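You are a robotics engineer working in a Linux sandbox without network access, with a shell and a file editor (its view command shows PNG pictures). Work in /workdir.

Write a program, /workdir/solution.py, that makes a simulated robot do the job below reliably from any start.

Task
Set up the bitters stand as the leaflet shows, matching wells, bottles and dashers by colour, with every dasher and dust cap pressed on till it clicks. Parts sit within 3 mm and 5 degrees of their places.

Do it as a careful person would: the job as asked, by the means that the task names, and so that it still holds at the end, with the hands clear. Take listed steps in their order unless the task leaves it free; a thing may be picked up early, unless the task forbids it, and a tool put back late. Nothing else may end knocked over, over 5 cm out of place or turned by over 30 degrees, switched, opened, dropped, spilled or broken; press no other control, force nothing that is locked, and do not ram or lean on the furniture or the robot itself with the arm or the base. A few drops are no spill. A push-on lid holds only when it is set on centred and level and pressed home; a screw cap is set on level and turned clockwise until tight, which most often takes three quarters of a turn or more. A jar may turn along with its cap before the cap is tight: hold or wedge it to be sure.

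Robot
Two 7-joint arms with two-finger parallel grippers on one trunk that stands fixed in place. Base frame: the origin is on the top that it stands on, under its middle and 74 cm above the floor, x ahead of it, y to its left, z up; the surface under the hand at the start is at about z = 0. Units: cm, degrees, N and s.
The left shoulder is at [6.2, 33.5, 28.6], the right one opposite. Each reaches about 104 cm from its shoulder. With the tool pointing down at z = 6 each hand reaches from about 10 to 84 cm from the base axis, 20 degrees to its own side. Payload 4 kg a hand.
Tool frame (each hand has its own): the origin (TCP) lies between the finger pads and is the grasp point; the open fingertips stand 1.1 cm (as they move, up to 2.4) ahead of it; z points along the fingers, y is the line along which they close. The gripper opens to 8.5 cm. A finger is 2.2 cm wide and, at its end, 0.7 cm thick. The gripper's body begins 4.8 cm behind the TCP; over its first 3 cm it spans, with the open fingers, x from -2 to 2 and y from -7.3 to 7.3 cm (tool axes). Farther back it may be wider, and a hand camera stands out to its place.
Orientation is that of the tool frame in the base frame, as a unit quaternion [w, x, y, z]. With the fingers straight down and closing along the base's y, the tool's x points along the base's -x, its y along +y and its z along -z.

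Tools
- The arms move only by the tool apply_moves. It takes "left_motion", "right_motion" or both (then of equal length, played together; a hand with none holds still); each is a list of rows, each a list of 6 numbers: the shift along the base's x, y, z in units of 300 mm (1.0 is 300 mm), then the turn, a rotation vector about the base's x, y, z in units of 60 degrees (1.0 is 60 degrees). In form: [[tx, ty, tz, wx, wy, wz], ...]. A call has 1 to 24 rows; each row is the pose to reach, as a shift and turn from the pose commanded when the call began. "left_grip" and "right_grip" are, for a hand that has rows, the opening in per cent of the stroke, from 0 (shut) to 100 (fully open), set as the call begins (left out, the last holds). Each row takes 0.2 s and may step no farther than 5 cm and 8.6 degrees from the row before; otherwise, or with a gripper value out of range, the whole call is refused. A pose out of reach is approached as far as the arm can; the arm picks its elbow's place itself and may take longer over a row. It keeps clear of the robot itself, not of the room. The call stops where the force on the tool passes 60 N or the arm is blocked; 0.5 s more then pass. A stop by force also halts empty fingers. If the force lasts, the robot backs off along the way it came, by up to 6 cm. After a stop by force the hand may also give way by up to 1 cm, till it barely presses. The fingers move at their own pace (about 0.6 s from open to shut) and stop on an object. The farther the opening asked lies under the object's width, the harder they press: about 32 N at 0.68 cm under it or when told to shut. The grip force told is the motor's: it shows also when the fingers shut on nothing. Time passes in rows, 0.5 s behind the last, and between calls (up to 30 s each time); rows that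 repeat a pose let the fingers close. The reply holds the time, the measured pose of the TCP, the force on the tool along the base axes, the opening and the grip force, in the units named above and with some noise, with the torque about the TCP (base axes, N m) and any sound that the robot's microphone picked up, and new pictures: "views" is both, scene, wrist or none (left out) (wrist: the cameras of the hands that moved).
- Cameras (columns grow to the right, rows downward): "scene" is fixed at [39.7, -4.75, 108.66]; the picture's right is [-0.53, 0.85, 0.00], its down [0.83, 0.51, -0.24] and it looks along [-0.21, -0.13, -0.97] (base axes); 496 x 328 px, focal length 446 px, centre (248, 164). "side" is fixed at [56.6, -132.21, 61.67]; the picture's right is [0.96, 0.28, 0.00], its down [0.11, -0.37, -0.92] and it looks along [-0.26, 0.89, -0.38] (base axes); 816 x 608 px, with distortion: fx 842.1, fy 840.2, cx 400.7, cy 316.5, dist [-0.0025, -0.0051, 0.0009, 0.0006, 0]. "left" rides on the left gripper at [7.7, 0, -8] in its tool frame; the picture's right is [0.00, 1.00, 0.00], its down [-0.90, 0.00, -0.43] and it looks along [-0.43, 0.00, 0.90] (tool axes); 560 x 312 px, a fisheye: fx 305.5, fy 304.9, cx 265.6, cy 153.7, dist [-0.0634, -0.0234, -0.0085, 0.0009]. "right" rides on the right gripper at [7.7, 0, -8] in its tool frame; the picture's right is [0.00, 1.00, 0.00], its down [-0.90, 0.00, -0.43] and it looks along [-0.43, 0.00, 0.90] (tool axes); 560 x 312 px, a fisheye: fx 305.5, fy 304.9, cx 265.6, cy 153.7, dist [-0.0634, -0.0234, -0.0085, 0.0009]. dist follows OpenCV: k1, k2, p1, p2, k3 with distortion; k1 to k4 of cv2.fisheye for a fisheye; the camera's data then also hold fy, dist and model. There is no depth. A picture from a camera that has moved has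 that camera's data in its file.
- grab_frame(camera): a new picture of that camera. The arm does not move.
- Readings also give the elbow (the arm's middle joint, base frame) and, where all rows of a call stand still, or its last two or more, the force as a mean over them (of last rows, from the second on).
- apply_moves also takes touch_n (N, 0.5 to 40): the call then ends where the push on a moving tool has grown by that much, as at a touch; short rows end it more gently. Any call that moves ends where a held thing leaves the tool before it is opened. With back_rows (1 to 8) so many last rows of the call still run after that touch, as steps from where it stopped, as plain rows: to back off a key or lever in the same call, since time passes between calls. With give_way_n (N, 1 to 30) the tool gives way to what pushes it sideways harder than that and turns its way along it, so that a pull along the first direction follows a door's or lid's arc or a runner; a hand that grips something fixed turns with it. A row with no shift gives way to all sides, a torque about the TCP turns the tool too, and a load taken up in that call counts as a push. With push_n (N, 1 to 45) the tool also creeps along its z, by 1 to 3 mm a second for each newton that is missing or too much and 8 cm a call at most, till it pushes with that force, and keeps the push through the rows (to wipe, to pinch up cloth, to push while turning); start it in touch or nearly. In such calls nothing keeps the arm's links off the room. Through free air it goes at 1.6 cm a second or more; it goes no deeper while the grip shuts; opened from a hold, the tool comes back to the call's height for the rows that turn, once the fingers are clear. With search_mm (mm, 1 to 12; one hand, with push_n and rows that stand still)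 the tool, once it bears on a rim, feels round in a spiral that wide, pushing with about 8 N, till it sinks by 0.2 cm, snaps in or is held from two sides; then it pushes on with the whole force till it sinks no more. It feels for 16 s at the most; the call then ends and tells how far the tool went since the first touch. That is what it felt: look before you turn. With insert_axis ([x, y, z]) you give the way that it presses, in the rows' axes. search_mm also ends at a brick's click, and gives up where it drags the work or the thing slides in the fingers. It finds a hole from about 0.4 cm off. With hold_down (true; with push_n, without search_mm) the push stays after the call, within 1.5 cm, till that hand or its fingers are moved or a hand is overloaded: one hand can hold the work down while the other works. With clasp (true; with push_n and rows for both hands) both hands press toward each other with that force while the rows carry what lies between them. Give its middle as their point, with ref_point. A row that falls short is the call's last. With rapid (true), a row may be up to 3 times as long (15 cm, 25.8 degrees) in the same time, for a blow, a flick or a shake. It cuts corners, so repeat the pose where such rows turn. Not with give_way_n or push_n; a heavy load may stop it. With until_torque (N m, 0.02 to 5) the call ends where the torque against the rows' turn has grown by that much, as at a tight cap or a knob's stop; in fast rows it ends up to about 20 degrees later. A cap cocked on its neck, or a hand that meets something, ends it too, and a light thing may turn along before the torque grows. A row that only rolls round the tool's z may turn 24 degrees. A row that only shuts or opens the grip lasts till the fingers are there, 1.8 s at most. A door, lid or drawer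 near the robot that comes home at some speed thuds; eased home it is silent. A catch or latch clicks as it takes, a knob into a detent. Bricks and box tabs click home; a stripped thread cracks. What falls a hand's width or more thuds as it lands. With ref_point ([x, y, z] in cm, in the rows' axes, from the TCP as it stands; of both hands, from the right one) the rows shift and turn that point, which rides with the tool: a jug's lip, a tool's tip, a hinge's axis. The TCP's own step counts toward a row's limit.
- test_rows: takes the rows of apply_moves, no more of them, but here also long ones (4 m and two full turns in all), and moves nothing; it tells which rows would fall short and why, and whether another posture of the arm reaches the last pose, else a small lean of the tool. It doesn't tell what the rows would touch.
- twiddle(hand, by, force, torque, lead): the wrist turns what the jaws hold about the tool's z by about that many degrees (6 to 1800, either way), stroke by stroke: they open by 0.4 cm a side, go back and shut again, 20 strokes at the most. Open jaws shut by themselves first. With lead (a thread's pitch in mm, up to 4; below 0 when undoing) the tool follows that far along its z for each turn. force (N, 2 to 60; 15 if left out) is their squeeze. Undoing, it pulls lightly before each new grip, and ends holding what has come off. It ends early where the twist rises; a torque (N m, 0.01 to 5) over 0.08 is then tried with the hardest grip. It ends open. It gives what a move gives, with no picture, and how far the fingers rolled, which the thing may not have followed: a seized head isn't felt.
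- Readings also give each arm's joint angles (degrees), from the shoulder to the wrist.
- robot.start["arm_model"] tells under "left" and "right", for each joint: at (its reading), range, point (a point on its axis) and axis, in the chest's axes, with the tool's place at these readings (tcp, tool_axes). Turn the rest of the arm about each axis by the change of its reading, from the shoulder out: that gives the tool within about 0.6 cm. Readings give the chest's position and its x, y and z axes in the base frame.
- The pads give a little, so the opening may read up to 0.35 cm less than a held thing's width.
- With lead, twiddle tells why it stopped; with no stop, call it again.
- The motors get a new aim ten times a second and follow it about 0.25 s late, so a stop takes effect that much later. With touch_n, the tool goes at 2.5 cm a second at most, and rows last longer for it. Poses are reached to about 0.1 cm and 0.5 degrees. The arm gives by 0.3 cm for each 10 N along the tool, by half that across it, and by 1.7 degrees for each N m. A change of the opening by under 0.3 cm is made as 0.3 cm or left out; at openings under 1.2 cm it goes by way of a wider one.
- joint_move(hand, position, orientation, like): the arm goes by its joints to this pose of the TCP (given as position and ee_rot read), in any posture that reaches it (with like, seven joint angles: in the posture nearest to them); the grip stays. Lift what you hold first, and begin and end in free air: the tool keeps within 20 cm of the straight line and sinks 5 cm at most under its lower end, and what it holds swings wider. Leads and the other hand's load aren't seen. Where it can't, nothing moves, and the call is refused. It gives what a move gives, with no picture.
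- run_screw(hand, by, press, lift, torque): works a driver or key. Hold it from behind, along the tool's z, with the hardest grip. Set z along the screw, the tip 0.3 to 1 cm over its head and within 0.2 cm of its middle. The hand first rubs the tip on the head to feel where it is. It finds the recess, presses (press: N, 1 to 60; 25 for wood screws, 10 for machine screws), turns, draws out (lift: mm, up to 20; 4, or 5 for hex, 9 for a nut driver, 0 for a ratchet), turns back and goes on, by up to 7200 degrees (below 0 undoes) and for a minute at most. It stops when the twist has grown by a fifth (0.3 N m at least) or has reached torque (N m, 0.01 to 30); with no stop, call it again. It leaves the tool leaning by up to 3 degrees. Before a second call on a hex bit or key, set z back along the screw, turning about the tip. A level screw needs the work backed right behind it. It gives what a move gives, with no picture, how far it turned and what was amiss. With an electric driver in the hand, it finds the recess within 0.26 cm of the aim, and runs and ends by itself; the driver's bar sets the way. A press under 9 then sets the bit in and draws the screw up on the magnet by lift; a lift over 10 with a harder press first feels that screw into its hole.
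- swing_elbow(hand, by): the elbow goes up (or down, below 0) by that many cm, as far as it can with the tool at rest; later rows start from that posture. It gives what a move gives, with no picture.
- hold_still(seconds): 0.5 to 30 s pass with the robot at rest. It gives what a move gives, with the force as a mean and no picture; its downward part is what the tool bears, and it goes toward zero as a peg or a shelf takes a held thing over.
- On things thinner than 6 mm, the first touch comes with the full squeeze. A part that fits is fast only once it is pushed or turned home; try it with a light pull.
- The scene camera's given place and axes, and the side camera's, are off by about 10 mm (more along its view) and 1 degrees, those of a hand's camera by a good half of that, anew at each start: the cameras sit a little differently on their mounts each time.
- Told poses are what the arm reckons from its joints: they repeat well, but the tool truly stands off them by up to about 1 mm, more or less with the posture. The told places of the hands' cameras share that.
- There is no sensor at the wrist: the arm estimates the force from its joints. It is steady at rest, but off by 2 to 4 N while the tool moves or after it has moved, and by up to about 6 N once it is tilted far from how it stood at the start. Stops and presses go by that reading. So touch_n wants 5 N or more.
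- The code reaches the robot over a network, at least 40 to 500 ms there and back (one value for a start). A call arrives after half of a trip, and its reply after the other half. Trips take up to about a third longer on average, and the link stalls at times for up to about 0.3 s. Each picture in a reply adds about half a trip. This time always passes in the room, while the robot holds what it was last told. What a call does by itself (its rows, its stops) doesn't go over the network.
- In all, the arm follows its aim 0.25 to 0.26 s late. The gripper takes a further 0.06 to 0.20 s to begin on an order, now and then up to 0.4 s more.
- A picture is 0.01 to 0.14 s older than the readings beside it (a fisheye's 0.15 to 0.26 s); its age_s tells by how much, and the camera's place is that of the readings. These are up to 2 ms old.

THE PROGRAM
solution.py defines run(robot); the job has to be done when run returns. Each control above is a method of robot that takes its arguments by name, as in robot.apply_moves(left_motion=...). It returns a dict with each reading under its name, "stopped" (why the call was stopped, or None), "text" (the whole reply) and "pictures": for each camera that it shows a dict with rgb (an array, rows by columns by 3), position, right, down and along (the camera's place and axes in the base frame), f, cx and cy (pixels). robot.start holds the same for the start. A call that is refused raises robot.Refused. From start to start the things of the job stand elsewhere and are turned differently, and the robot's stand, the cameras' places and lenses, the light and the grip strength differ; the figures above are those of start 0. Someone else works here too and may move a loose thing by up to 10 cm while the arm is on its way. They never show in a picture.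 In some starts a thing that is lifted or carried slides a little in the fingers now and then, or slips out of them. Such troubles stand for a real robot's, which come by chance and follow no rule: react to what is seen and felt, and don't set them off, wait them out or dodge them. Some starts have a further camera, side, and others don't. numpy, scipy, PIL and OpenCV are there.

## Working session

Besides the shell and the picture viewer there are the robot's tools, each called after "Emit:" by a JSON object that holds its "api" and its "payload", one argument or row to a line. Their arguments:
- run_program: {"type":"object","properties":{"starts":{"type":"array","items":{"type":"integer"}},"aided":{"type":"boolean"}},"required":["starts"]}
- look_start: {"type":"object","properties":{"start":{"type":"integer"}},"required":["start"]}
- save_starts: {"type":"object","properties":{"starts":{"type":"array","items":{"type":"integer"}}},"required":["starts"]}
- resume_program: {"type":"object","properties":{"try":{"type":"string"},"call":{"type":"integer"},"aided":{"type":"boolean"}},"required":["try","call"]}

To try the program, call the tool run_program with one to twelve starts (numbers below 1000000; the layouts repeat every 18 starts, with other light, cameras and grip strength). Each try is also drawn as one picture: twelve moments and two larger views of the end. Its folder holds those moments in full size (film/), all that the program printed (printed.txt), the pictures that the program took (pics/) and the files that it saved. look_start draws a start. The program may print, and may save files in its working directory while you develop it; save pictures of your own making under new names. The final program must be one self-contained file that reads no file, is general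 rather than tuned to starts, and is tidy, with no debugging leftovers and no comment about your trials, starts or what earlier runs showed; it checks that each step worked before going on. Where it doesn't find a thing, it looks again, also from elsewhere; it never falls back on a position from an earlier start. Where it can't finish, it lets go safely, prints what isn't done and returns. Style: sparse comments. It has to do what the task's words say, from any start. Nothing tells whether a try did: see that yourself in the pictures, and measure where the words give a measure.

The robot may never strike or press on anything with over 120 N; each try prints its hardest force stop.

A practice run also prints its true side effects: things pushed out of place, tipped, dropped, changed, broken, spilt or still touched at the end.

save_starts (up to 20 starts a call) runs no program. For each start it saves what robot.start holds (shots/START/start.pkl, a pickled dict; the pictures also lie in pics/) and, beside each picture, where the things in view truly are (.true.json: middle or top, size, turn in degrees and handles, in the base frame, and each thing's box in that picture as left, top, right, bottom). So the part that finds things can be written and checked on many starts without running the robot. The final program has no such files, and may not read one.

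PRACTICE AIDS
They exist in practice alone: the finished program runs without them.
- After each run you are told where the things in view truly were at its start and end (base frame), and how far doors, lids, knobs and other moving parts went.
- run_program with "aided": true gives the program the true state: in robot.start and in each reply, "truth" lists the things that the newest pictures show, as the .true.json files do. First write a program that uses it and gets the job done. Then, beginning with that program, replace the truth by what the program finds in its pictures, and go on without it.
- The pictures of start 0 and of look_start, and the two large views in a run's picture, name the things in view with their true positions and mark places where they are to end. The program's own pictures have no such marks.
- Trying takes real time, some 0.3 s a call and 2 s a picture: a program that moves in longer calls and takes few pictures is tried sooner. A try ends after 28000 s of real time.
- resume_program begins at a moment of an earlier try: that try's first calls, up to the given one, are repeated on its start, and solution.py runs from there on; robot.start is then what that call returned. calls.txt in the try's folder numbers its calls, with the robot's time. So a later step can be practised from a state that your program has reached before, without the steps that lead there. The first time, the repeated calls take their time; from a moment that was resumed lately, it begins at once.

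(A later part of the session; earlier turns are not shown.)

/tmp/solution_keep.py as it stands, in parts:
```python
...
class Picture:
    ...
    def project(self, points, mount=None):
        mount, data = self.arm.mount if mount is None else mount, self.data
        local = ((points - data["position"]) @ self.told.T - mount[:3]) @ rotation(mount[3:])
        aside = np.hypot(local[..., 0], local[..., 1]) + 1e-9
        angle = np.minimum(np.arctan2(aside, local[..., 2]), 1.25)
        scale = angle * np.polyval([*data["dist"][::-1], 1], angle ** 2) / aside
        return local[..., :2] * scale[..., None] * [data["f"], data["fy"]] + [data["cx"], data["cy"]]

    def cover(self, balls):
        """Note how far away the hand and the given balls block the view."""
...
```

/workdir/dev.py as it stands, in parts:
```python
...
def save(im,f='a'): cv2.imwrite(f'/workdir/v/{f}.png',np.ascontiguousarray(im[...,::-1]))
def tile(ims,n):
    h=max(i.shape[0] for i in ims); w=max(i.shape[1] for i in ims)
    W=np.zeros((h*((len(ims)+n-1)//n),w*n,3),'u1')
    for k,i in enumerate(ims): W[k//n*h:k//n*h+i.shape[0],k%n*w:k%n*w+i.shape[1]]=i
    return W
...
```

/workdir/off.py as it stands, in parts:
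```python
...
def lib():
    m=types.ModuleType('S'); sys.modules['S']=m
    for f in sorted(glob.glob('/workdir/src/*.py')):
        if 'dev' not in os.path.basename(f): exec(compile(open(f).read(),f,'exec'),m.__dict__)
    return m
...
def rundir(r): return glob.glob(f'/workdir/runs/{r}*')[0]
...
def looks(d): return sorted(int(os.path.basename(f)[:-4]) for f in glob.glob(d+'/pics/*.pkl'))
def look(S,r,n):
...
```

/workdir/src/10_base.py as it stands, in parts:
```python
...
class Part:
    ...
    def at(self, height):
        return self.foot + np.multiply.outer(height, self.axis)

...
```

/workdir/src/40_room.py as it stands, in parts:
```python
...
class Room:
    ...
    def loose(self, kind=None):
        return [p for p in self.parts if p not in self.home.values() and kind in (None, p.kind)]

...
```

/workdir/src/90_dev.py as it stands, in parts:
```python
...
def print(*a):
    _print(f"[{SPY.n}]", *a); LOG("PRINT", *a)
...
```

```bash
cd /workdir && cat src/55_eyes.py src/37_parts.py src/30_picture.py
```

```text
class Eyes:
    """Keeps the room up to date from the hands' pictures."""

    def __init__(self, robot, room):
        self.robot, self.room = robot, room

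    def look(self, arm):
        return Picture(arm, self.robot.grab_frame(camera=arm.name)["pictures"][arm.name])

    def find_fixtures(self, pictures):
        """Tells whether the stand and the leaflet are known now."""
        room = self.room
        room.veil(pictures)
        room.stand = find_stand(pictures)
        room.leaflet = None if room.stand is None else find_leaflet(pictures, room.stand)
        if room.leaflet is not None:
            room.wall = find_wall(pictures, room.leaflet)
            room.settle_arms()
        return room.leaflet is not None

    def track_stand(self, pictures, guess=None, arm=None):
        """Bring the stand's place up to date; tells whether it is about where it was thought to be."""
        room = self.room
        room.veil(pictures, stand=False)
        stand, agreement = fit_stand(pictures, room.stand if guess is None else guess, arm)
        if agreement and agreement > 0.5:
            room.stand = stand
            for (kind, colour), part in room.home.items():
                if length((part.foot - room.well(colour))[:2]) > 0.4:
                    part.foot = room.seat(kind, colour)
        return agreement is None or agreement > 0.5

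    def score(self, pictures, part):
        self.room.veil(pictures, [part])
        return likeness(pictures, part, part.foot[None], part.axis[None])[0]

    def check_stand(self, pictures):
        """Bring the record of what sits on the stand in line with the pictures; tells whether it was right."""
        room, before = self.room, dict(self.room.home)
        for colour in COLOURS:
            for part in room.stack(colour)[::-1]:
                LOG("check", part, round(self.score(pictures, part), 2))  # dev
                if self.score(pictures, part) > 0.6 * part.kind.match:
                    break
                room.parts.remove(room.home.pop((part.kind, colour)))
            for kind in KINDS[len(room.stack(colour)):]:
                part = Part(kind, "black" if kind is CAP else colour, room.seat(kind, colour))
                LOG("check empty", part, round(self.score(pictures, part), 2))  # dev
                if self.score(pictures, part) < part.kind.match:
                    break
                room.parts.append(part)
                room.home[kind, colour] = part
                room.unpressed += [] if kind is BOTTLE else [part]
        room.unpressed = [part for part in room.unpressed if part in room.home.values()]
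        return room.home == before

    def take_stock(self, pictures):
        """Find all parts afresh; tells whether none is missing."""
        room = self.room
        room.parts, room.block = list(room.home.values()), None
        if not self.track_stand(pictures):
            room.parts = []
            room.veil(pictures, stand=False)
            self.track_stand(pictures, find_stand(pictures))
            room.parts = list(room.home.values())
        self.check_stand(pictures)
        for kind in (BOTTLE, DASHER):
            balls = room.veil(pictures)
            for colour in room.wanting(kind):
                room.parts += find_parts(pictures, kind, colour, balls)
        room.veil(pictures)
        dashers = [part for part in room.loose(DASHER) if part.upright]
        room.block = find_block(pictures, [part for part in dashers if part.in_block])
        for part in dashers if room.block is not None else ():
            off = length((placed(room.block, np.outer(HOLES, [1, 0, 0])) - part.foot)[:, :2]).min()
            part.foot[2] = DASHER.rests[int(off < 1.5)]
            room.veil(pictures, [part])
            part.foot = fit_part(pictures, part, [0.3, 0.3, 0.01])[0].foot
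        room.parts += find_parts(pictures, CAP, "black", room.veil(pictures), len(room.wanting(CAP)))
        room.bare, room.clutter = survey_table(pictures, room.veil(pictures))
        LOG("stock", len(room.parts), *(f"\n    {p} {p.foot.round(1)} {p.axis.round(1)}" for p in room.loose()))  # dev
        return len(room.parts) == len(KINDS) * len(COLOURS)

    def track(self, pictures, part, reach=0.0):
        """Bring a part's place up to date; tells whether it is still about there."""
        found, score = part, self.score(pictures, part)
        if reach:
            found, score = settle(pictures, part, reach, 8)
        doubt = [0.3, 0.3, 0.06] if reach else [0.15, 0.15, 0.08]
        fitted, agreement = fit_part(pictures, found, doubt, UP, 4 * part.lying)
        LOG("track", part, (fitted.foot - part.foot).round(2), round(score, 2), round(agreement, 2))  # dev
        if score < 0.3 and agreement < 0.5:
            return False
        found = fitted if agreement > 0.3 else found
        part.foot, part.axis = found.foot, found.axis
        return True

    def check_load(self, picture):
        """Bring the place of a part in the fingers up to date; it may have slid or swung there."""
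        arm, part = picture.arm, picture.arm.carried()
        pivot, hold = arm.axes[:, 1], part.at(part.kind.hold)
        picture.cover(np.zeros((0, 4)))
        found, agreement = fit_part([picture], part, [0.08, 0.08, 0.08], pivot, 1.0)
        best = agreement + 0.1
        for slide, swing in grid(np.arange(0, 1.3, 0.3), np.arange(-12, 13, 6)) if agreement < 0.5 else ():
            turn = rotation(swing * pivot)
            moved = replace(part, foot=hold + turn @ (part.foot - hold) - slide * UP, axis=turn @ part.axis)
            moved, share = fit_part([picture], moved, [0.08, 0.08, 0.15], pivot, 3.0)
            if share - 0.05 * slide - abs(swing) / 200 > best:
                found, agreement, best = moved, share, share - 0.05 * slide - abs(swing) / 200
        load = in_hand(found, arm.tcp, arm.axes)
        LOG("load", (load.foot - arm.load.foot).round(2), round(upright_tilt(load) - upright_tilt(arm.load), 1), round(agreement, 2), arm.opening)  # dev
        if agreement > 0.3:
            arm.load = load

    def is_bare(self, picture, spot):
        self.room.veil([picture])
        index, seen = picture.locate(spot + grid(np.arange(-3, 3.1, 0.5), np.arange(-3, 3.1, 0.5), [0]))
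        return (picture.maps["wood"][index][seen] < 0.2).sum() < 0.3 * seen.sum() + 5
def probes(kind):
    """Spots of a kind's skin that face a viewer, and spots just beside it.

    Each is (along the axis, toward the viewer, sideways, the normal's first two shares, area, piece, beside).
    """
    rows = []
    for piece, (z0, r0, z1, r1, _) in enumerate(kind.skin):
        slant = np.hypot(z1 - z0, r1 - r0)
        up, out = (r0 - r1) / slant, (z1 - z0) / slant
        shares = np.arange(0.5, np.ceil(slant / 1.2)) / np.ceil(slant / 1.2)
        for z, r in zip(z0 + shares * (z1 - z0), r0 + shares * (r1 - r0)):
            area = r * slant / len(shares)
            for angle in np.radians(range(0, 360, 45) if up else (-55, -20, 20, 55)):
                rows.append((z, r * np.cos(angle), r * np.sin(angle), up, out * np.cos(angle), area, piece, 0))
            if not up:
                rows += [(z, 0, side * (r + 0.55), 0.3, 1, area, piece, 1) for side in (-1, 1)]
    return np.array(rows)


def likeness(pictures, part, feet, axes):
    """How well the pictures agree with a part at each of several poses; near 1 is a full match."""
    spots = probes(part.kind)
    materials = np.array([piece[4] or part.colour for piece in part.kind.skin])[spots[:, 6].astype(int)]
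    total, count = np.zeros((2, len(feet), len(spots)))
    for picture in pictures:
        view = picture.position - feet - part.kind.middle * axes
        rise = dot(unit(view), axes)[:, None]
        front = unit(unit(view) - rise * axes)
        points = feet[:, None] + spots[:, :3] @ np.stack([axes, front, np.cross(axes, front)], 1)
        (rows, columns), seen = picture.locate(points)
        facing = np.maximum(spots[:, 3] * np.where(spots[:, 7], abs(rise), rise) + spots[:, 4] * np.sqrt(1 - rise ** 2), 0)
        weight = seen * facing * spots[:, 5] * np.minimum(30 / length(view), 1.5)[:, None] ** 2
        for material in set(materials):
            own = materials == material
            total[:, own] += picture.maps[material][rows[:, own], columns[:, own]] * weight[:, own]
        count += weight

    def mean(chosen):
        return total[:, chosen].sum(1) / (count[:, chosen].sum(1) + 0.05 * spots[chosen, 5].sum())

    def score(material):
        return mean((materials == material) & (spots[:, 7] == 0)) - 0.8 * mean((materials == material) & (spots[:, 7] == 1))

    return np.mean([score(m) for m in (part.colour, part.colour, *set(materials))], 0)


def settle(pictures, part, reach, swing=0.0):
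    """The part shifted (and, if it lies, turned) to where it matches best, and how well it does."""
    kind = part.kind
    while True:
        steps = np.linspace(-reach, reach, 7)
        turns = [0] if not part.lying or not swing else np.linspace(-swing, swing, 25 if swing > 90 else 5)
        tries = grid(steps, steps, turns)
        axes = heading(bearing(part.axis) + tries[:, 2]) if part.lying else np.tile(part.axis, (len(tries), 1))
        feet = part.centre + tries * [1, 1, 0] - kind.middle * axes
        scores = likeness(pictures, part, feet, axes) - 0.003 * length(tries[:, :2]) / reach
        best = scores.argmax()
        part = replace(part, foot=feet[best], axis=axes[best])
        if reach < 0.35 or scores[best] < 0.1:
            return part, scores[best]
        reach, swing = reach / 2.5, min(swing / 2.5, 16)


def find_parts(pictures, kind, colour, balls, count=1):
    """The best matches for a part that stands or lies on the table, clear of the given balls."""
    plane = Plane(0.4)
    look, _ = plane.average(pictures, colour, kind.middle)
    spread = kind.radius / plane.cell
    look = ndimage.gaussian_filter(look, 0.7 * spread) - ndimage.gaussian_filter(look, 2.5 * spread)
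    if kind is CAP:
        wood, seen = plane.average(pictures, "wood", 0, 0.1)
        ring, seen = plane.ring(1.6, 2.4), np.minimum(seen, 1)
        look *= ramp(cv2.filter2D(wood * seen, -1, ring) / (cv2.filter2D(seen, -1, ring) + 0.05), 0.55, 0.75)
    peaks = (look == ndimage.maximum_filter(look, int(2 * spread) + 2)) & (look > 0.02)
    spots = plane.points[peaks][np.argsort(-look[peaks])]
    found = []
    for spot in spots[gap_to(balls[balls[:, 2] - balls[:, 3] < 4], spots) > 0][:2 * count + 3]:
        near = sorted((p for p in pictures if p.locate(spot + kind.middle * UP)[1]),
                      key=lambda p: length(p.position - spot))[:8]
        if not near:
            continue
        reach = 0.5 + 0.6 * kind.radius
        matches = [settle(near, Part(kind, colour, spot + z * UP), reach) for z in kind.rests]
        lying = Part(kind, colour, spot + [-kind.middle, 0, kind.radius], heading(0.0))
        matches.append(settle(near, lying, reach * (1 + (kind is BOTTLE)), 180))
        o = []  # dev
        for part, score in matches:
            if score > 0.3 and gap_between(part.balls(), balls) > -0.9:
                part, agreement = fit_part(near[:5], part, [0.3, 0.3, 0.03], UP, 0 if part.upright else 5)
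                found.append((part, np.sqrt(score * agreement) - (0 if part.upright else 0.05)))
                o.append(f"{part.foot[2]:.1f}: {score:.2f} {agreement:.2f}")  # dev
        if o: LOG("  ", kind.name, colour, spot[:2], o)  # dev
    chosen = []
    for part, score in sorted(found, key=lambda match: -match[1]):
        if score > (0.35 if kind is BOTTLE else 0.55) and all(length(part.centre - p.centre) > 1.2 for p in chosen):
            chosen.append(part)
    return chosen[:count]


def outlines(part, eye):
    """Curves along which a part's outline runs as seen from a point: points, points just off it, material."""
    rise = dot(eye - part.foot, part.axis)
    front = eye - part.at(rise)
    away, front = length(front), unit(front)
    side, circle = np.cross(part.axis, front), np.linspace(0, 6, 20)

    def around(z, r, angle):
        return part.at(z) + np.multiply.outer(r * np.cos(angle), front) + np.multiply.outer(r * np.sin(angle), side)

    for z0, r0, z1, r1, material in part.kind.skin:
        if r0 != r1:
            continue
        if away < 1.5 * r0:
            z = z1 if rise > z1 else z0
            if not material:
                yield around(z, r0, circle), around(z, r0 + 0.05, circle), part.colour
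            continue
        limb = np.arccos(r0 / away)
        heights = np.linspace(z0 + 0.1, z1 - 0.1, 6)
        for angle in (-limb, limb):
            yield around(heights, r0, angle), around(heights, r0 + 0.05, angle), material or part.colour
        if material:
            continue
        near, far = np.linspace(0.2 - limb, limb - 0.2, 14), np.linspace(limb + 0.2, 2 * np.pi - limb - 0.2, 14)
        for z, end in ((z0, -1), (z1, 1)):
            if part.kind is not BOTTLE and end * (rise - z) > 0:
                yield around(z, r0, far), around(z, r0 + 0.05, far), part.colour
            else:
                yield around(z, r0, near), around(z + 0.05 * end, r0, near), part.colour
    if part.kind is BOTTLE and rise > 16:
        for r, off in ((1.1, 1.15), (0.85, 0.8)):
            yield around(13.5, r, circle), around(13.5, off, circle), "hole"


def fit_part(pictures, part, doubt, pivot=UP, turn=0.0):
    """A part's exact pose from its outlines, and the share of them that agree with it.

    doubt tells how far off it may be along x, y and z, and turn by how many degrees about the pivot axis.
    """
    hold = part.at(part.kind.hold)

    def motion(x):
        matrix = rotation(x[3] * turn * pivot)
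        return matrix, hold + x[:3] * doubt - matrix @ hold

    def misses(x):
        matrix, shift = motion(x)
        return np.concatenate([dot(p.project(points @ matrix.T + shift) - pixels, normals) + 0.5 * x[4]
                               for p, points, pixels, normals in sights])

    def soft(x):
        miss = misses(x)
        return np.r_[np.sign(miss) * 0.7 * np.sqrt(np.log1p((miss / 0.7) ** 2)), x]

    x = np.zeros(5)
    for reach in (5, 3, 2):
        (matrix, shift), sights, expected = motion(x), [], 1
        for picture in pictures:
            curves = []
            for points, outside, material in outlines(part, (picture.position - shift) @ matrix):
                good, pixels, normals = picture.edges(points @ matrix.T + shift, outside @ matrix.T + shift,
                                                      material, reach)
                curves.append((points[good], pixels, normals))
                expected += picture.locate(points @ matrix.T + shift)[1].sum()
            if curves:
                sights.append((picture, *map(np.vstack, zip(*curves))))
        if expected < 10:
            return part, 0.0
        x = optimize.least_squares(soft, x).x
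    matrix, shift = motion(x)
    DEBUG["fit"] = sights, x  # dev
    return replace(part, foot=matrix @ part.foot + shift, axis=matrix @ part.axis), (abs(misses(x)) < 0.8).sum() / expected
WOOD = np.array([140.0, 115.0, 88.0])


def ramp(x, zero, one):
    return np.clip((x - zero) / (one - zero), 0, 1)


def wood_gain(images):
    """Channel gains that bring a camera's view of the table top to its usual colour."""
    pixels = np.vstack([image[::3, ::3].reshape(-1, 3) for image in images]) + 1.0
    r, g, b = pixels.T
    return WOOD / np.median(pixels[(r > 70) & (r > 1.08 * g) & (r < 1.55 * g) & (g > 1.15 * b) & (g < 1.75 * b)], 0)


class Picture:
    """A picture of a hand's camera."""

    def __init__(self, arm, data):
        self.arm, self.data = arm, data
        self.told = np.array([data["right"], data["down"], data["along"]], float)
        self.tcp, self.axes, self.opening = arm.tcp, arm.axes, arm.opening
        self.load = arm.carried().balls() if arm.load else np.zeros((0, 4))
        self.depth = None

    @cached_property
    def rgb(self):
        return cv2.GaussianBlur((self.data["rgb"] * self.arm.gain).astype(np.float32), (0, 0), 0.65)

    @cached_property
    def maps(self):
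        """How much each pixel looks like each material, from 0 to 1."""
        hue, saturation, value = cv2.split(cv2.cvtColor(self.rgb, cv2.COLOR_RGB2HSV))
        chroma = saturation * value

        def hues(a, b, c, d):
            turned = (hue - a) % 360 + a
            return ramp(turned, a, b) * ramp(turned, d, c)

        vivid = ramp(saturation, 0.12, 0.24) * ramp(chroma, 6, 14)
        return {
            "red": hues(-25, -14, 11, 17) * vivid * ramp(chroma, 20, 38),
            "green": hues(62, 82, 165, 190) * vivid,
            "yellow": hues(36, 42, 62, 72) * vivid * ramp(chroma, 25, 45),
            "purple": hues(235, 252, 320, 345) * vivid,
            "glass": hues(4, 13, 30, 42) * ramp(saturation, 0.25, 0.4) * ramp(value, 110, 80),
            "steel": ramp(chroma, 40, 22),
            "black": ramp(chroma, 26, 14) * ramp(value, 135, 100),
            "hole": ramp(value, 105, 65),
            "paper": ramp(saturation, 0.2, 0.12) * ramp(value, 70, 105),
            "wood": hues(18, 25, 37, 43) * ramp(saturation, 0.1, 0.18) * ramp(value, 45, 70),
        }

    @property
    def position(self):
        return self.data["position"] + self.arm.mount[:3] @ self.told

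    def project(self, points, mount=None):
        mount, data = self.arm.mount if mount is None else mount, self.data
        local = ((points - data["position"]) @ self.told.T - mount[:3]) @ rotation(mount[3:])
        aside = np.hypot(local[..., 0], local[..., 1]) + 1e-9
        angle = np.minimum(np.arctan2(aside, local[..., 2]), 1.25)
        scale = angle * np.polyval([*data["dist"][::-1], 1], angle ** 2) / aside
        return local[..., :2] * scale[..., None] * [data["f"], data["fy"]] + [data["cx"], data["cy"]]

    def cover(self, balls):
        """Note how far away the hand and the given balls block the view."""
        height, width = self.data["rgb"].shape[:2]
        self.depth = np.zeros((height, width), np.float32)
        cv2.circle(self.depth, (int(self.data["cx"]), int(self.data["cy"])), int(0.9 * self.data["f"]), 1000.0, -1)
        distances, pixels = length(balls[:, :3] - self.position), self.project(balls[:, :3])
        for i in np.argsort(-distances):
            if distances[i] > 2 * balls[i, 3] and abs(pixels[i] - [width / 2, height / 2]).max() < 1.08 * self.data["f"]:
                size = self.data["f"] * balls[i, 3] / distances[i]
                cv2.circle(self.depth, pixels[i].round().astype(int), int(size + 1), float(distances[i]), -1)
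        for (low, high), side in itertools.product(hand_boxes(self.opening)[:3], (-1, 1)):
            corners = grid(*np.c_[low - 0.15, high + 0.15]) * [1, side, 1]
            outline = cv2.convexHull(self.project(self.tcp + corners @ self.axes.T).astype(np.int32))
            cv2.fillConvexPoly(self.depth, outline, 0.0)
        self.depth[[0, -1]] = self.depth[:, [0, -1]] = 0
        return self

    def locate(self, points):
        """The pixel (row, column) of each point, and whether the point is in view."""
        pixels = np.clip(self.project(points).round().astype(int), 0, np.subtract(self.depth.shape[::-1], 1))
        index = pixels[..., 1], pixels[..., 0]
        return index, length(points - self.position) < self.depth[index]

    def edges(self, points, outside, material, reach):
        """Where an outline truly runs near the expected one: which points show, their pixels and normals."""
        pixels = self.project(points)
        normals = unit(np.gradient(pixels, axis=0)[:, ::-1] * [1, -1])
        normals *= np.sign(dot(normals, self.project(outside) - pixels))[:, None]
        steps = np.arange(-reach - 2, reach + 2.1, 0.5)
        lines = (pixels[:, None] + steps[:, None] * normals[:, None]).astype(np.float32)
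        colours = cv2.remap(self.rgb, lines, None, cv2.INTER_LINEAR)
        inside = cv2.remap(self.maps[material], lines, None, cv2.INTER_LINEAR)
        contrast = length(colours[:, 4:] - colours[:, :-4])
        peak = (contrast[:, 1:-1] >= contrast[:, :-2]) & (contrast[:, 1:-1] > contrast[:, 2:])
        merit = peak * np.sqrt(contrast[:, 1:-1]) * (0.1 + inside[:, :-6]) * np.exp(-(steps[3:-3] / reach) ** 2)
        best, row = merit.argmax(1) + 1, np.arange(len(points))
        before, top, after = (contrast[row, best + i] for i in (-1, 0, 1))
        shift = steps[best + 2] + 0.25 * (before - after) / np.minimum(before - 2 * top + after, -1e-6)
        good = (merit.max(1) > 0) & (top > 10) & self.locate(points)[1]
        return good, (pixels + shift[:, None] * normals)[good], normals[good]
```

```bash
cd /workdir && cat src/90_dev.py off.py dev.py lg.py sub.py build.py; ls runs/028_start50 | head -30
```

```text
import pickle, time, traceback, os, glob, copy
np.set_printoptions(precision=2, suppress=True, linewidth=200)
class Spy:
    def __init__(s, robot):
        s.r, s.n, s.t, s.Refused = robot, 0, 0.0, robot.Refused
        s.start = robot.start
    def __getattr__(s, name):
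        f = getattr(s.r, name)
        def call(**k):
            s.n += 1
            r = f(**k); s.t = r.get("t", s.t)
            odd = [l for l in r["text"].splitlines() if l.startswith("heard") or "leant" in l]
            if name == "apply_moves" and JOB.room.wall is not None:
                for a in JOB.arms:
                    d = JOB.room.wall[1] - np.dot(r[a.name + "_elbow"], JOB.room.wall[0])
                    if d < 3 and a.name + "_motion" in k: LOG("elbow near wall", a.name, r[a.name + "_elbow"], round(d, 1))
            if r.get("stopped") and "as much as was asked" not in r["stopped"]: odd.append(r["stopped"])
            if odd and name != "test_rows": LOG(name, *odd)
            if name == "test_rows" and "fall short" in r["text"]: LOG("test_rows", r["text"][:150].replace("\n", " "))
            return r
        return call
def LOG(*a):
    with open("log.txt", "a") as f: _print(f"[{SPY.n} {SPY.t:.0f}s]", *a, file=f)
_print = print
def print(*a):
    _print(f"[{SPY.n}]", *a); LOG("PRINT", *a)
def _state(job):
    r = job.room
    parts = [(p.kind.name, p.colour, p.foot, p.axis, next((c for (k, c), q in r.home.items() if q is p), None)) for p in r.parts]
    return dict(stand=r.stand, block=r.block, leaflet=r.leaflet, wall=r.wall, clutter=r.clutter, bare=r.bare, parts=parts,
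                arms=[(a.mount, a.gain) for a in job.arms], busy=job.busy and job.busy.name, model=SPY.start["arm_model"], t=SPY.t, n=SPY.n)
_step, _look, _run = Job.step, Eyes.look, run
def step(job, kind):
    pickle.dump(_state(job), open(f"state_{SPY.n:04d}.pkl", "wb")); t0 = time.process_time()
    _step(job, kind)
Job.step = step
def look(eyes, arm):
    p = _look(eyes, arm); pickle.dump((_state(JOB), arm.opening, arm.load and (arm.load.kind.name, arm.load.colour, arm.load.foot, arm.load.axis)), open(f"pics/{SPY.n:03d}.pkl" if os.path.isdir("pics") else f"look_{SPY.n:03d}.pkl", "wb"))
    return p
Eyes.look = look
_init = Job.__init__
def init(job, robot):
    global JOB; JOB = job; _init(job, robot)
Job.__init__ = init
def run(robot):
    global SPY; SPY = Spy(robot); t0 = time.time()
    if robot.start["t"] > 1:
        st = pickle.load(open(open("/workdir/resume.txt").read().strip(), "rb")); SPY.n = st["n"]
        SPY.start = dict(SPY.hold_still(seconds=0.5), arm_model=st["model"])
        _prepare = Job.prepare
        def prepare(job):
            if job.calibrated: return _prepare(job)
            job.calibrated = True
            r = job.room; K = {k.name: k for k in KINDS}
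            for k in "stand block leaflet wall clutter bare".split(): setattr(r, k, st[k])
            for kind, colour, foot, axis, well in st["parts"]:
                r.parts.append(Part(K[kind], colour, foot, axis))
                if well: r.home[K[kind], well] = r.parts[-1]
            for a, (m, g) in zip(job.arms, st["arms"]):
                a.mount, a.gain = m, g
                if a.name == st["busy"]: job.busy = a
            r.settle_arms()
        Job.prepare = prepare
    try: _run(SPY)
    except Exception as e:
        print("CRASH", repr(e), [(f.name, f.lineno) for f in traceback.extract_tb(e.__traceback__)][-5:]); LOG(traceback.format_exc())
    print(f"end: home {len(JOB.room.home)}, sim {SPY.t:.0f}s real {time.time() - t0:.0f}s cpu {time.process_time():.0f}s")
"offline helpers: recorded runs"
import sys, glob, pickle, os, importlib, types, time
import numpy as np, cv2
from dev import load, tile, save
np.set_printoptions(precision=2,suppress=True,linewidth=200)
def lib():
    m=types.ModuleType('S'); sys.modules['S']=m
    for f in sorted(glob.glob('/workdir/src/*.py')):
        if 'dev' not in os.path.basename(f): exec(compile(open(f).read(),f,'exec'),m.__dict__)
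    return m
RUNS={int(d.split('start')[1]):d for d in glob.glob('/workdir/runs/01[456]_start*')}
def raw(d):
    fs=sorted(f for f in glob.glob(d+'/pics/*.png') if f.endswith(('left.png','right.png')))
    return [(int(os.path.basename(f).split('_')[0]),'left' if 'left' in os.path.basename(f) else 'right',load(f)) for f in fs]
def things(d): return pickle.load(open(d+'/truth.pkl','rb'))
class FakeArm:
    def __init__(s,name): s.name=name; s.mount=np.zeros(6); s.gain=None; s.opening=8.5; s.load=None; s.shoulder=np.array([6.2,33.5 if name=='left' else -33.5,28.6])
_c,_s=np.cos(np.radians(25.3)),np.sin(np.radians(25.3))
def camtool():
    st=pickle.load(open('/workdir/shots/0/start.pkl','rb')); p=st['pictures']['right']
    from scipy.spatial.transform import Rotation as R
    A=R.from_quat(np.roll(st['right_ee_rot'],-1)).as_matrix()
    return np.array([p['right'],p['down'],p['along']])@A,(np.array(p['position'])-st['right_position'])@A
CT=camtool()
def pictures(S,d):
    arms={n:FakeArm(n) for n in('left','right')}; out=[]; R=raw(d)
    for n,a in arms.items(): a.gain=S.wood_gain([p['rgb'] for k,c,p in R if c==n][:5])
    for k,c,p in R:
        a=arms[c]; told=np.array([p['right'],p['down'],p['along']]); a.axes=told.T@CT[0]; a.tcp=p['position']-a.axes@CT[1]
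        q=S.Picture(a,p); q.n=k; out.append(q.cover(np.zeros((0,4))))
    return arms,out
def true_parts(S,T):
    out=[]
    for t in T:
        n=t['name']; c=np.array(t['centre'],float)
        k=S.BOTTLE if 'bottle' in n else S.DASHER if 'dasher' in n else S.CAP if n=='dust cap' else None
        if k is None: continue
        h={'bottle':13.5,'dasher':5.9,'dust cap':2.1}[k.name]/2
        ax=S.UP.copy() if t['tilt']<30 else S.heading(t['yaw']+90)
        p=S.Part(k,n.split()[0] if k is not S.CAP else 'black',c-h*ax,ax)
        if p.upright: p.foot[2]=t['foot_top_z'][0]
        if not any(q.kind is k and S.length(q.foot-p.foot)<.5 for q in out): out.append(p)
    return out
def place(T,n):
    t=[t for t in T if t['name']==n]
    return np.r_[t[0]['centre'][:2],t[0]['yaw']] if t else None
def calibrated(S,s):
    M=pickle.load(open('/workdir/mounts.pkl','rb')); arms,P=pictures(S,RUNS[s])
    for n,a in arms.items(): a.mount=M[s][n]
    return arms,P,things(RUNS[s])
def crop(p,c,r,size=140,marks=()):
    uv=p.project(np.array(c)); k=size/2/(r*305/np.linalg.norm(c-p.position))
    A=np.array([[k,0,size/2-k*uv[0]],[0,k,size/2-k*uv[1]]]); im=cv2.warpAffine(np.clip(p.rgb*1.2,0,255).astype('u1'),A,(size,size),flags=cv2.INTER_CUBIC)
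    for pts,col in marks:
        for q in np.atleast_2d(pts): cv2.circle(im,tuple((A@[*q,1]*8).round().astype(int)),4,col,-1,cv2.LINE_AA,3)
    return im
def phase_a(P): return [p for a in {p.arm for p in P} for p in [q for q in P if q.arm is a][:5]]
def rundir(r): return glob.glob(f'/workdir/runs/{r}*')[0]
def room_of(S,st,start=None):
    class R: pass
    r=R(); r.start=dict(pickle.load(open('/workdir/shots/0/start.pkl','rb')),arm_model=st['model']); arms=[S.Arm(r,n) for n in('left','right')]
    room=S.Room(arms); K={k.name:k for k in S.KINDS}
    for k in "stand block leaflet wall clutter bare".split(): setattr(room,k,st[k])
    for kind,colour,foot,axis,well in st['parts']:
        room.parts.append(S.Part(K[kind],colour,foot,axis))
        if well: room.home[K[kind],well]=room.parts[-1]
    for a,(m,g) in zip(arms,st['arms']): a.mount,a.gain=m,g
    if room.wall is not None: room.settle_arms()
    return room,arms
def looks(d): return sorted(int(os.path.basename(f)[:-4]) for f in glob.glob(d+'/pics/*.pkl'))
def look(S,r,n):
    "picture and room at look n of run r"
    d=rundir(r); k=looks(d).index(n)
    fs=sorted((f for f in glob.glob(d+'/pics/*.png') if not os.path.basename(f).startswith('000')),key=lambda f:int(os.path.basename(f).split('_')[0]))
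    p=load(fs[k]); name='left' if 'left' in os.path.basename(fs[k]) else 'right'
    st,opening,ld=pickle.load(open(f'{d}/pics/{n:03d}.pkl','rb')); room,arms=room_of(S,st)
    a=FakeArm(name); a.mount,a.gain=st['arms'][name=='right']; a.opening=opening
    told=np.array([p['right'],p['down'],p['along']]); a.axes=told.T@CT[0]; a.tcp=p['position']-a.axes@CT[1]
    if ld:
        a.load=S.Part({k.name:k for k in S.KINDS}[ld[0]],*ld[1:]); a.carried=lambda:S.replace(a.load,foot=a.tcp+a.axes@a.load.foot,axis=a.axes@a.load.axis)
    return S.Picture(a,p),room
def setpose(S,arm,pose):
    from scipy.spatial.transform import Rotation as R
    arm.pose=arm.unwound(pose); arm.reply=dict(arm.reply); arm.reply[arm.name+'_position']=arm.pose[:3]; arm.reply[arm.name+'_elbow']=arm.elbow(arm.pose)
    arm.reply[arm.name+'_ee_rot']=np.roll(R.from_matrix(S.attitude(arm.pose)).as_quat(),1); arm.can_follow=lambda p:True
def state_before(r,n):
    f=[f for f in sorted(glob.glob(rundir(r)+'/state_*.pkl')) if int(f[-8:-4])<=n][-1]; return pickle.load(open(f,'rb'))
import numpy as np, json, cv2, pickle, glob
from scipy.spatial.transform import Rotation as Ro
np.set_printoptions(precision=3,suppress=True,linewidth=200)
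def load(f):
    d=json.load(open(f.replace('.png','.json'))); d={k:(np.array(v) if isinstance(v,list) else v) for k,v in d.items()}
    d['rgb']=cv2.imread(f)[...,::-1].copy(); return d
def proj(p,P):
    P=np.asarray(P,float)-p['position']; x,y,z=P@p['right'],P@p['down'],P@p['along']
    k=p.get('dist')
    if p.get('model')=='fisheye':
        r=np.hypot(x,y)+1e-9; t=np.arctan2(r,z); t2=t*t; s=t*(1+t2*(k[0]+t2*(k[1]+t2*(k[2]+t2*k[3]))))/r; a,b=x*s,y*s
    else:
        a,b=x/z,y/z
        if k is not None:
            r=a*a+b*b; s=1+r*(k[0]+r*(k[1]+r*k[4])); a,b=a*s+2*k[2]*a*b+k[3]*(r+2*a*a),b*s+k[2]*(r+2*b*b)+2*k[3]*a*b
    return np.stack([p['cx']+p['f']*a,p['cy']+p.get('fy',p['f'])*b],-1)
def truth(s):
    T={}
    for f in glob.glob(f'/workdir/shots/{s}/pics/*.true.json'):
        for t in json.load(open(f))['things']: T[(t['name'],tuple(t['centre']))]=t
    return list(T.values())
def plane(p,c,w,z0,z1,ppc=60,grid=1):
    "picture resampled on the vertical plane through c facing the camera"
    d=np.array(c[:2])-p['position'][:2]; d/=np.linalg.norm(d); u=np.array([d[1],-d[0],0])
    U,Z=np.meshgrid(np.arange(-w,w,1/ppc),np.arange(z1,z0,-1/ppc))
    uv=proj(p,np.array([c[0],c[1],0])+U[...,None]*u+Z[...,None]*np.array([0,0,1.])).astype('f4')
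    im=cv2.remap(p['rgb'],uv[...,0],uv[...,1],cv2.INTER_CUBIC)
    im=(255*(im/255.)**0.7).astype('u1'); o=im.copy()
    for z in np.arange(np.ceil(z0),z1,grid):
        y=int((z1-z)*ppc); cv2.line(o,(0,y),(im.shape[1],y),(0,255,255),1); cv2.putText(im,'%g'%z,(2,y),0,.45,(255,255,255),1)
    for x in np.arange(-np.floor(w),w,grid): cv2.line(o,(int((x+w)*ppc),0),(int((x+w)*ppc),im.shape[0]),(0,255,255),1)
    return cv2.addWeighted(im,.75,o,.25,0)
def save(im,f='a'): cv2.imwrite(f'/workdir/v/{f}.png',np.ascontiguousarray(im[...,::-1]))
def tile(ims,n):
    h=max(i.shape[0] for i in ims); w=max(i.shape[1] for i in ims)
    W=np.zeros((h*((len(ims)+n-1)//n),w*n,3),'u1')
    for k,i in enumerate(ims): W[k//n*h:k//n*h+i.shape[0],k%n*w:k%n*w+i.shape[1]]=i
    return W
def top(p,c,yaw,wx,wy,z,ppc=40):
    u=np.array([np.cos(np.radians(yaw)),np.sin(np.radians(yaw)),0]); v=np.array([-u[1],u[0],0])
    U,V=np.meshgrid(np.arange(-wx,wx,1/ppc),np.arange(wy,-wy,-1/ppc))
    uv=proj(p,np.array([c[0],c[1],z])+U[...,None]*u+V[...,None]*v).astype('f4')
    im=cv2.remap(p['rgb'],uv[...,0],uv[...,1],cv2.INTER_CUBIC); o=im.copy()
    for x in np.arange(-np.floor(wx),wx,1): cv2.line(o,(int((x+wx)*ppc),0),(int((x+wx)*ppc),im.shape[0]),(0,255,255),1); cv2.putText(im,'%g'%x,(int((x+wx)*ppc),12),0,.4,(255,255,255),1)
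    for y in np.arange(-np.floor(wy),wy,1): cv2.line(o,(0,int((y+wy)*ppc)),(im.shape[1],int((y+wy)*ppc)),(0,255,255),1)
    return cv2.addWeighted(im,.8,o,.2,0)
import sys,re,glob
d=glob.glob(f'/workdir/runs/{sys.argv[1]}*')[0]; a,b=(int(x) for x in sys.argv[2:4]) if len(sys.argv)>3 else (0,99999); pat=sys.argv[4] if len(sys.argv)>4 else ''
for l in open(d+'/log.txt'):
    m=re.match(r'\[(\d+) (\d+)s\] (.*)',l)
    if m and a<=int(m[1])<=b and (pat and re.search(pat,m[3]) or not pat and not m[3].startswith('  ')): print(m[1],re.sub(r' +',' ',m[3])[:140])
def sub(f,a,b):
    f='/workdir/'+f if not f.startswith('/') else f
    s=open(f).read(); assert s.count(a)==1,(f,a,s.count(a)); open(f,'w').write(s.replace(a,b))
def between(f,a,b,new):
    f='/workdir/'+f if not f.startswith('/') else f
    s=open(f).read(); i=s.index(a); j=s.index(b,i) if b else len(s); open(f,'w').write(s[:i]+new+s[j:])
import glob,sys,re
dev='final' not in sys.argv
out=[]
for f in sorted(glob.glob('/workdir/src/*.py')):
    if not dev and 'dev' in f.split('/')[-1]: continue
    t=open(f).read()
    if not dev: t=''.join(l for l in t.splitlines(True) if not l.rstrip().endswith('# dev'))
    out.append(t.strip('\n'))
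open('/workdir/solution.py','w').write('\n\n\n'.join(out)+'\n')
calls.txt
film
film.png
log.txt
pics
printed.txt
solution.py
state_0110.pkl
state_0134.pkl
state_0164.pkl
state_0187.pkl
state_0212.pkl
state_0238.pkl
state_0268.pkl
state_0299.pkl
state_0353.pkl
state_0387.pkl
state_0472.pkl
state_0513.pkl
```

```bash
cd /workdir && cat src/35_fixtures.py; python3 lg.py 028_start50 295 700; cat runs/028_start50/printed.txt
```

```text
class Plane:
    """Square cells over the table."""

    def __init__(self, cell, x=(-10, 90), y=(-70, 70)):
        self.cell, self.origin = cell, np.array([x[0], y[0], 0.0])
        xs, ys = np.arange(*x, cell), np.arange(*y, cell)
        self.points = grid(xs, ys, [0]).reshape(len(xs), len(ys), 3)

    def views(self, pictures, height):
        """For each picture, the pixel of each cell at a height, and how well it is seen."""
        points = self.points + height * UP
        for picture in pictures:
            index, seen = picture.locate(points)
            steep = (picture.position[2] - height) / length(points - picture.position)
            yield picture, index, (seen * ramp(steep, 0.35, 0.7)).astype(np.float32)

    def average(self, pictures, material, height, doubt=0.5):
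        """How much each cell looks like a material at a height, and how often it was seen."""
        total, seen = 0, 0
        for picture, index, weight in self.views(pictures, height):
            total, seen = total + picture.maps[material][index] * weight, seen + weight
        return total / (seen + doubt), seen

    def ring(self, inner, outer):
        """A filter that averages over a ring."""
        steps = np.arange(-int(outer / self.cell), int(outer / self.cell) + 1) * self.cell
        radius = np.hypot(steps, steps[:, None])
        kernel = ((radius >= inner) & (radius <= outer)).astype(np.float32)
        return kernel / kernel.sum()

    def best_row(self, scores, offsets):
        """The place (x, y, yaw) of a row of features whose scores add up best, and their mean."""
        best = (-np.inf, None)
        for yaw in np.arange(0, 360, 2.0):
            steps = np.round(np.outer(offsets, heading(yaw)[:2]) / self.cell).astype(int)
            total = sum(np.roll(score, -step, (0, 1)) for score, step in zip(scores, steps))
            if total.max() > best[0]:
                best = total.max(), np.r_[self.points.reshape(-1, 3)[total.argmax(), :2], yaw]
        return best[1], best[0] / len(offsets)


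def ring_scores(plane, picture, index, weight):
    band, hole = plane.ring(2.65, 3.4), plane.ring(0, 2.0)
    seen = cv2.filter2D(weight, -1, band)
    scores = []
    for colour in COLOURS:
        flat = picture.maps[colour][index] * weight
        scores.append((cv2.filter2D(flat, -1, band) - 1.5 * cv2.filter2D(flat, -1, hole)) / np.maximum(seen, 0.6))
    return np.array(scores), seen


def find_stand(pictures):
    plane, total, seen = Plane(0.4), 0, 0.5
    for view in plane.views(pictures, STAND[2]):
        scores, weight = ring_scores(plane, *view)
        total, seen = total + ndimage.maximum_filter(scores, (1, 5, 5)) * weight, seen + weight
    place, score = plane.best_row(total / seen, WELLS)
    LOG("stand", place, score)  # dev
    return place if score > 0.2 else None


def ring_middles(pictures, stand):
    """Sights of the rings' middles: picture, point in the stand's frame, pixel, directions that count."""
    sights = []
    for picture, colour in itertools.product(pictures, COLOURS):
        middle = np.array([[WELLS[COLOURS.index(colour)], 0, STAND[2]]])
        x, y, _ = placed(stand, middle)[0]
        plane = Plane(0.15, (x - 6, x + 6), (y - 6, y + 6))
        scores, seen = ring_scores(plane, *next(plane.views([picture], STAND[2])))
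        score = scores[COLOURS.index(colour)] * (seen > 0.6) * (length(plane.points - [x, y, 0]) < 2.4)
        if score.max() > 0.5:
            pixel = picture.project(plane.points.reshape(-1, 3)[score.argmax()] + STAND[2] * UP)
            sights.append((picture, middle, pixel, np.eye(2)))
    return sights


def fit_stand(pictures, stand, arm=None):
    """The stand's exact place, and the share of its rings' edges that agree; None if too few are in view.

    With an arm, the mount of its camera is fitted too.
    """
    def solve(sights, scale):
        def misses(x):
            parts = [dot(p.project(placed(x[:3], points), x[3:] if arm else None) - pixels, normals)
                     for p, points, pixels, normals in sights]
            return np.concatenate(parts + [(x[:3] - stand) * [6, 6, 2], x[3:] * 0.5])

        fit = optimize.least_squares(misses, np.r_[stand, arm.mount if arm else []], loss="cauchy", f_scale=scale)
        if arm:
            arm.mount = fit.x[3:]
        return fit.x[:3], (abs(fit.fun) < 1).sum() - len(fit.x)

    if arm:
        stand, _ = solve(ring_middles(pictures, stand), 2.0)
    for reach in (5, 3, 2, 2):
        sights, expected = [], 0
        for picture, colour, radii in itertools.product(pictures, COLOURS, ((2.62, 2.57), (3.42, 3.47))):
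            middle = [WELLS[COLOURS.index(colour)], 0, STAND[2]]
            points, outside = (middle + r * heading(np.arange(0, 360, 10)) for r in radii)
            good, pixels, normals = picture.edges(placed(stand, points), placed(stand, outside), colour, reach)
            expected += picture.locate(placed(stand, points))[1].sum()
            if good.any():
                sights.append((picture, points[good], pixels, normals))
        if expected < 30:
            return stand, None
        stand, agreeing = solve(sights, 0.5)
    LOG("fit_stand", stand, arm.mount.round(2).tolist() if arm else "", expected, round(agreeing / expected, 2))  # dev
    return stand, agreeing / expected


def find_leaflet(pictures, stand):
    """The leaflet's place, from the edges of its page; it stands beside the stand."""
    def frame(margin):
        across, up = LEAFLET[0] / 2 + margin, margin / 30
        return np.vstack([leaflet_face(np.linspace(-19, 19, 12), [-up, 1 + up]),
                          leaflet_face([-across, across], np.linspace(0.05, 0.95, 8))])

    def best(places, margin):
        points = placed(places, np.vstack([frame(-margin), frame(margin)]))
        facing = 0.45 * UP - 0.89 * heading(places[:, 2] + 90)
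        total, count = 0, 30
        for picture in pictures:
            index, seen = picture.locate(points)
            front = dot(unit(picture.position - points.mean(1)), facing) > 0.15
            inner, outer = np.split(picture.maps["paper"][index], 2, 1)
            seen = np.logical_and(*np.split(seen, 2, 1)) * front[:, None]
            total, count = total + ((inner - outer) * seen).sum(1), count + seen.sum(1)
        return places[np.argmax(total / count)], np.max(total / count)

    offsets = grid(np.arange(-30, 31, 3), np.arange(10, 41, 2.5), np.arange(-30, 31, 6))
    sides = [np.c_[placed(stand + [0, 0, turn], offsets * [1, 1, 0])[:, :2], offsets[:, 2] + stand[2] + turn]
             for turn in (0, 180)]
    place, score = best(np.vstack(sides), 2.0)
    for margin in (1.2, 0.6):
        steps = np.arange(-3, 4) * margin / 2
        place, _ = best(place + grid(steps, steps, 2 * steps), margin)
    LOG("leaflet", place, score)  # dev
    return place if score > 0.25 else None


def find_wall(pictures, leaflet):
    """The wall's normal and distance; it is taken to rise from the table's edge behind the leaflet."""
    plane = Plane(1.0, (-20, 100), (-80, 80))
    wood, _ = plane.average(pictures, "wood", 0, 0.1)
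    top = np.vstack([plane.points[ndimage.binary_opening(wood > 0.6, iterations=2)],
                     placed(leaflet, [[0, LEAFLET[1] / 2, 0]])])
    normals = heading(leaflet[2] + 90 + np.arange(-20, 21))
    distances = (top @ normals.T).max(0)
    nearest = np.argmin(distances - normals[:, :2] @ leaflet[:2])
    return normals[nearest], distances[nearest] + 2


def survey_table(pictures, balls):
    """Bare spots of the table top, and balls round unknown things on it."""
    plane = Plane(1.0)
    wood, seen = plane.average(pictures, "wood", 0, 0.1)
    bare = (wood > 0.6) & (seen > 0.8)
    other = (wood < 0.3) & (seen > 0.8) & (gap_to(balls, plane.points) > 1.5)
    other &= ndimage.distance_transform_edt(~bare) < 2.5
    other &= ndimage.binary_erosion(ndimage.binary_fill_holes(wood > 0.3))
    room = ndimage.distance_transform_edt(np.pad(bare | (gap_to(balls, plane.points) < 1.5), 1))[1:-1, 1:-1]
    clutter = [np.c_[plane.points[other] + z * UP, np.full(other.sum(), 1.2)] for z in (1, 3)]
    return plane.points[bare & (room > 7)], np.vstack(clutter)


def find_block(pictures, dashers):
    """The drying block's place, from its row of holes, empty or not."""
    plane = Plane(0.3)
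    dark, _ = plane.average(pictures, "hole", BLOCK[2])
    score = cv2.filter2D(dark, -1, plane.ring(0, 0.6)) - 2 * cv2.filter2D(dark, -1, plane.ring(1.1, 1.8))
    for dasher in dashers:
        score[length(plane.points[..., :2] - dasher.foot[:2]) < 0.4] = 0.5
    score = ndimage.gaussian_filter(ndimage.maximum_filter(score, 2), 1)
    place, score = plane.best_row([score] * len(HOLES), HOLES)
    LOG("block", place, score)  # dev
    return place if score > 0.25 else None
295 apply_moves heard: snap
295 press 23 [-2. 0.3 18.8] 16.84 1
299 track green dasher [ 0.02 0. -0.01] 0.9 0.7
299 shift yellow dasher [ 27. -27. 0.] -15.0
309 pick yellow dasher left [ 16.6 -28. 3. 263.4 -15. ] 4.8 6.0
310 track yellow dasher [ 0.04 -0.05 -0.01] 0.82 0.74
313 track yellow dasher [ 0.01 -0. -0.01] 0.3 0.38
314 grip 0.0 23.3 [ 1.89 -0.08 1.21]
315 PRINT Setback: the fingers did not close on the yellow dasher.
353 fit_stand [32.01 11.83 89.09] 849 0.89
353 check red dasher 0.8
353 check empty black dust cap 0.22
353 check green dasher 0.84
353 check empty black dust cap 0.29
353 check yellow bottle 0.47
353 check empty yellow dasher 0.03
353 check purple dasher 0.88
353 check empty black dust cap 0.22
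353 block [ 15.5 -12.4 84. ] 0.72907066
353 stock 12 
353 PRINT Setback: no dasher is within reach.
387 fit_stand [32.02 11.81 89.22] 759 0.91
387 check red dasher 0.8
387 check empty black dust cap 0.26
387 check green dasher 0.76
387 check empty black dust cap 0.31
387 check yellow bottle 0.36
387 check empty yellow dasher 0.02
387 check purple dasher 0.85
387 check empty black dust cap 0.24
387 block [ 15.5 -12.4 84. ] 0.73943454
387 stock 12 
387 PRINT Setback: no dasher is within reach.
416 fit_stand [32.04 11.86 89.23] 416 0.93
416 check red dasher 0.77
416 check empty black dust cap 0.18
416 check green dasher 0.75
416 check empty black dust cap 0.32
416 check yellow bottle 0.08
416 check empty yellow bottle 0.09
416 check purple dasher 0.78
416 check empty black dust cap 0.35
416 block [ 15.5 -12.1 84. ] 0.5995628
416 stock 11 
434 fit_stand [32.03 11.86 89.25] 599 0.8
434 check red dasher 0.77
434 check empty black dust cap 0.18
434 check green dasher 0.75
434 check empty black dust cap 0.32
434 check empty yellow bottle 0.08
434 check purple dasher 0.79
434 check empty black dust cap 0.36
434 block [ 15.5 -12.4 84. ] 0.60426486
434 stock 11 
472 fit_stand [32.05 11.86 89.21] 1954 0.79
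472 check red dasher 0.74
472 check empty black dust cap 0.09
472 check green dasher 0.78
472 check empty black dust cap 0.32
472 check empty yellow bottle 0.37
472 check empty yellow dasher -0.03
472 check purple dasher 0.84
472 check empty black dust cap 0.32
472 block [ 15.5 -12.4 84. ] 0.7099943
472 stock 12 
472 PRINT Setback: no dasher is within reach.
513 fit_stand [32.03 11.82 89.26] 731 0.9
513 check red dasher 0.69
513 check empty black dust cap -0.16
513 check green dasher 0.82
513 check empty black dust cap 0.31
513 check yellow bottle 0.51
513 check empty yellow dasher -0.0
513 check purple dasher 0.89
513 check empty black dust cap 0.2
513 block [ 15.5 -12.4 84. ] 0.6663551
513 stock 12 
513 PRINT Setback: no dasher is within reach.
516 PRINT Not done: the dasher for the yellow well.
516 PRINT Not done: the dust cap for the red well.
516 PRINT Not done: the dust cap for the green well.
516 PRINT Not done: the dust cap for the yellow well.
516 PRINT Not done: the dust cap for the purple well.
516 PRINT end: home 7, sim 887s real 1320s cpu 105s
[315] Setback: the fingers did not close on the yellow dasher.
[353] Setback: no dasher is within reach.
[387] Setback: no dasher is within reach.
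[472] Setback: no dasher is within reach.
[513] Setback: no dasher is within reach.
[516] Not done: the dasher for the yellow well.
[516] Not done: the dust cap for the red well.
[516] Not done: the dust cap for the green well.
[516] Not done: the dust cap for the yellow well.
[516] Not done: the dust cap for the purple well.
[516] end: home 7, sim 887s real 1320s cpu 105s
```

```bash
cd /workdir && cat > /tmp/b1.py <<'E'
from off import *
S=lib()
r='028_start50'; d=rundir(r)
print(looks(d))
ims=[]
for n in (310,313):
    p,room=look(S,r,n)
    p.cover(np.zeros((0,4)))
    part=[q for q in room.loose() if q.kind is S.DASHER][0]
    print(part.foot,part.axis,p.tcp)
    im=np.clip(p.rgb*1.2,0,255).astype('u1').copy()
    for h in (0,1.4,2.5,5.9):
        cv2.circle(im,tuple(p.project(part.at(h)).round().astype(int)),2,(255,0,0),-1)
    ims.append(cv2.resize(im,None,fx=1.5,fy=1.5))
save(tile(ims,1))
E
PYTHONPATH=. python3 /tmp/b1.py; sed -n 305,322p runs/028_start50/calls.txt | cut -c1-250; grep -n "yellow dasher \[" runs/028_start50/log.txt | head -20
```

```text
305 489.8 s test_rows
306 495.4 s apply_moves
307 501.0 s apply_moves
308 502.2 s apply_moves
309 502.3 s test_rows
310 502.4 s grab_frame
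311 504.7 s apply_moves
312 507.1 s apply_moves
313 507.3 s grab_frame
314 509.3 s apply_moves
315 510.9 s apply_moves
316 512.5 s hold_still
317 514.5 s apply_moves
318 516.1 s hold_still
319 517.0 s swing_elbow
320 517.2 s test_rows
321 519.4 s apply_moves
322 523.4 s apply_moves
43:    yellow dasher [ 16.8 -26.5   1.3] [-0.1 -1.   0. ] 
130:[299 476s] shift yellow dasher [ 27. -27.   0.] -15.0
132:[310 502s] track yellow dasher [ 0.04 -0.05 -0.01] 0.82 0.74
133:[313 507s] track yellow dasher [ 0.01 -0.   -0.01] 0.3 0.38
157:    yellow dasher [ 13.8 -36.    1.4] [-0.2 -1.   0. ] 
187:    yellow dasher [ 13.9 -35.8   1.3] [-0.3 -1.   0. ] 
217:    yellow dasher [ 13.6 -36.    1.4] [-0.2 -1.   0. ] 
244:    yellow dasher [ 13.5 -36.    1.4] [-0.2 -1.   0. ] 
273:    yellow dasher [ 13.8 -35.9   1.4] [-0.2 -1.   0. ] 
302:    yellow dasher [ 13.7 -35.9   1.4] [-0.2 -1.   0. ] Traceback (most recent call last):
  File "/tmp/b1.py", line 1, in <module>
    from off import *
  File "/workdir/off.py", line 3, in <module>
    import numpy as np, cv2
ModuleNotFoundError: No module named 'cv2'
```

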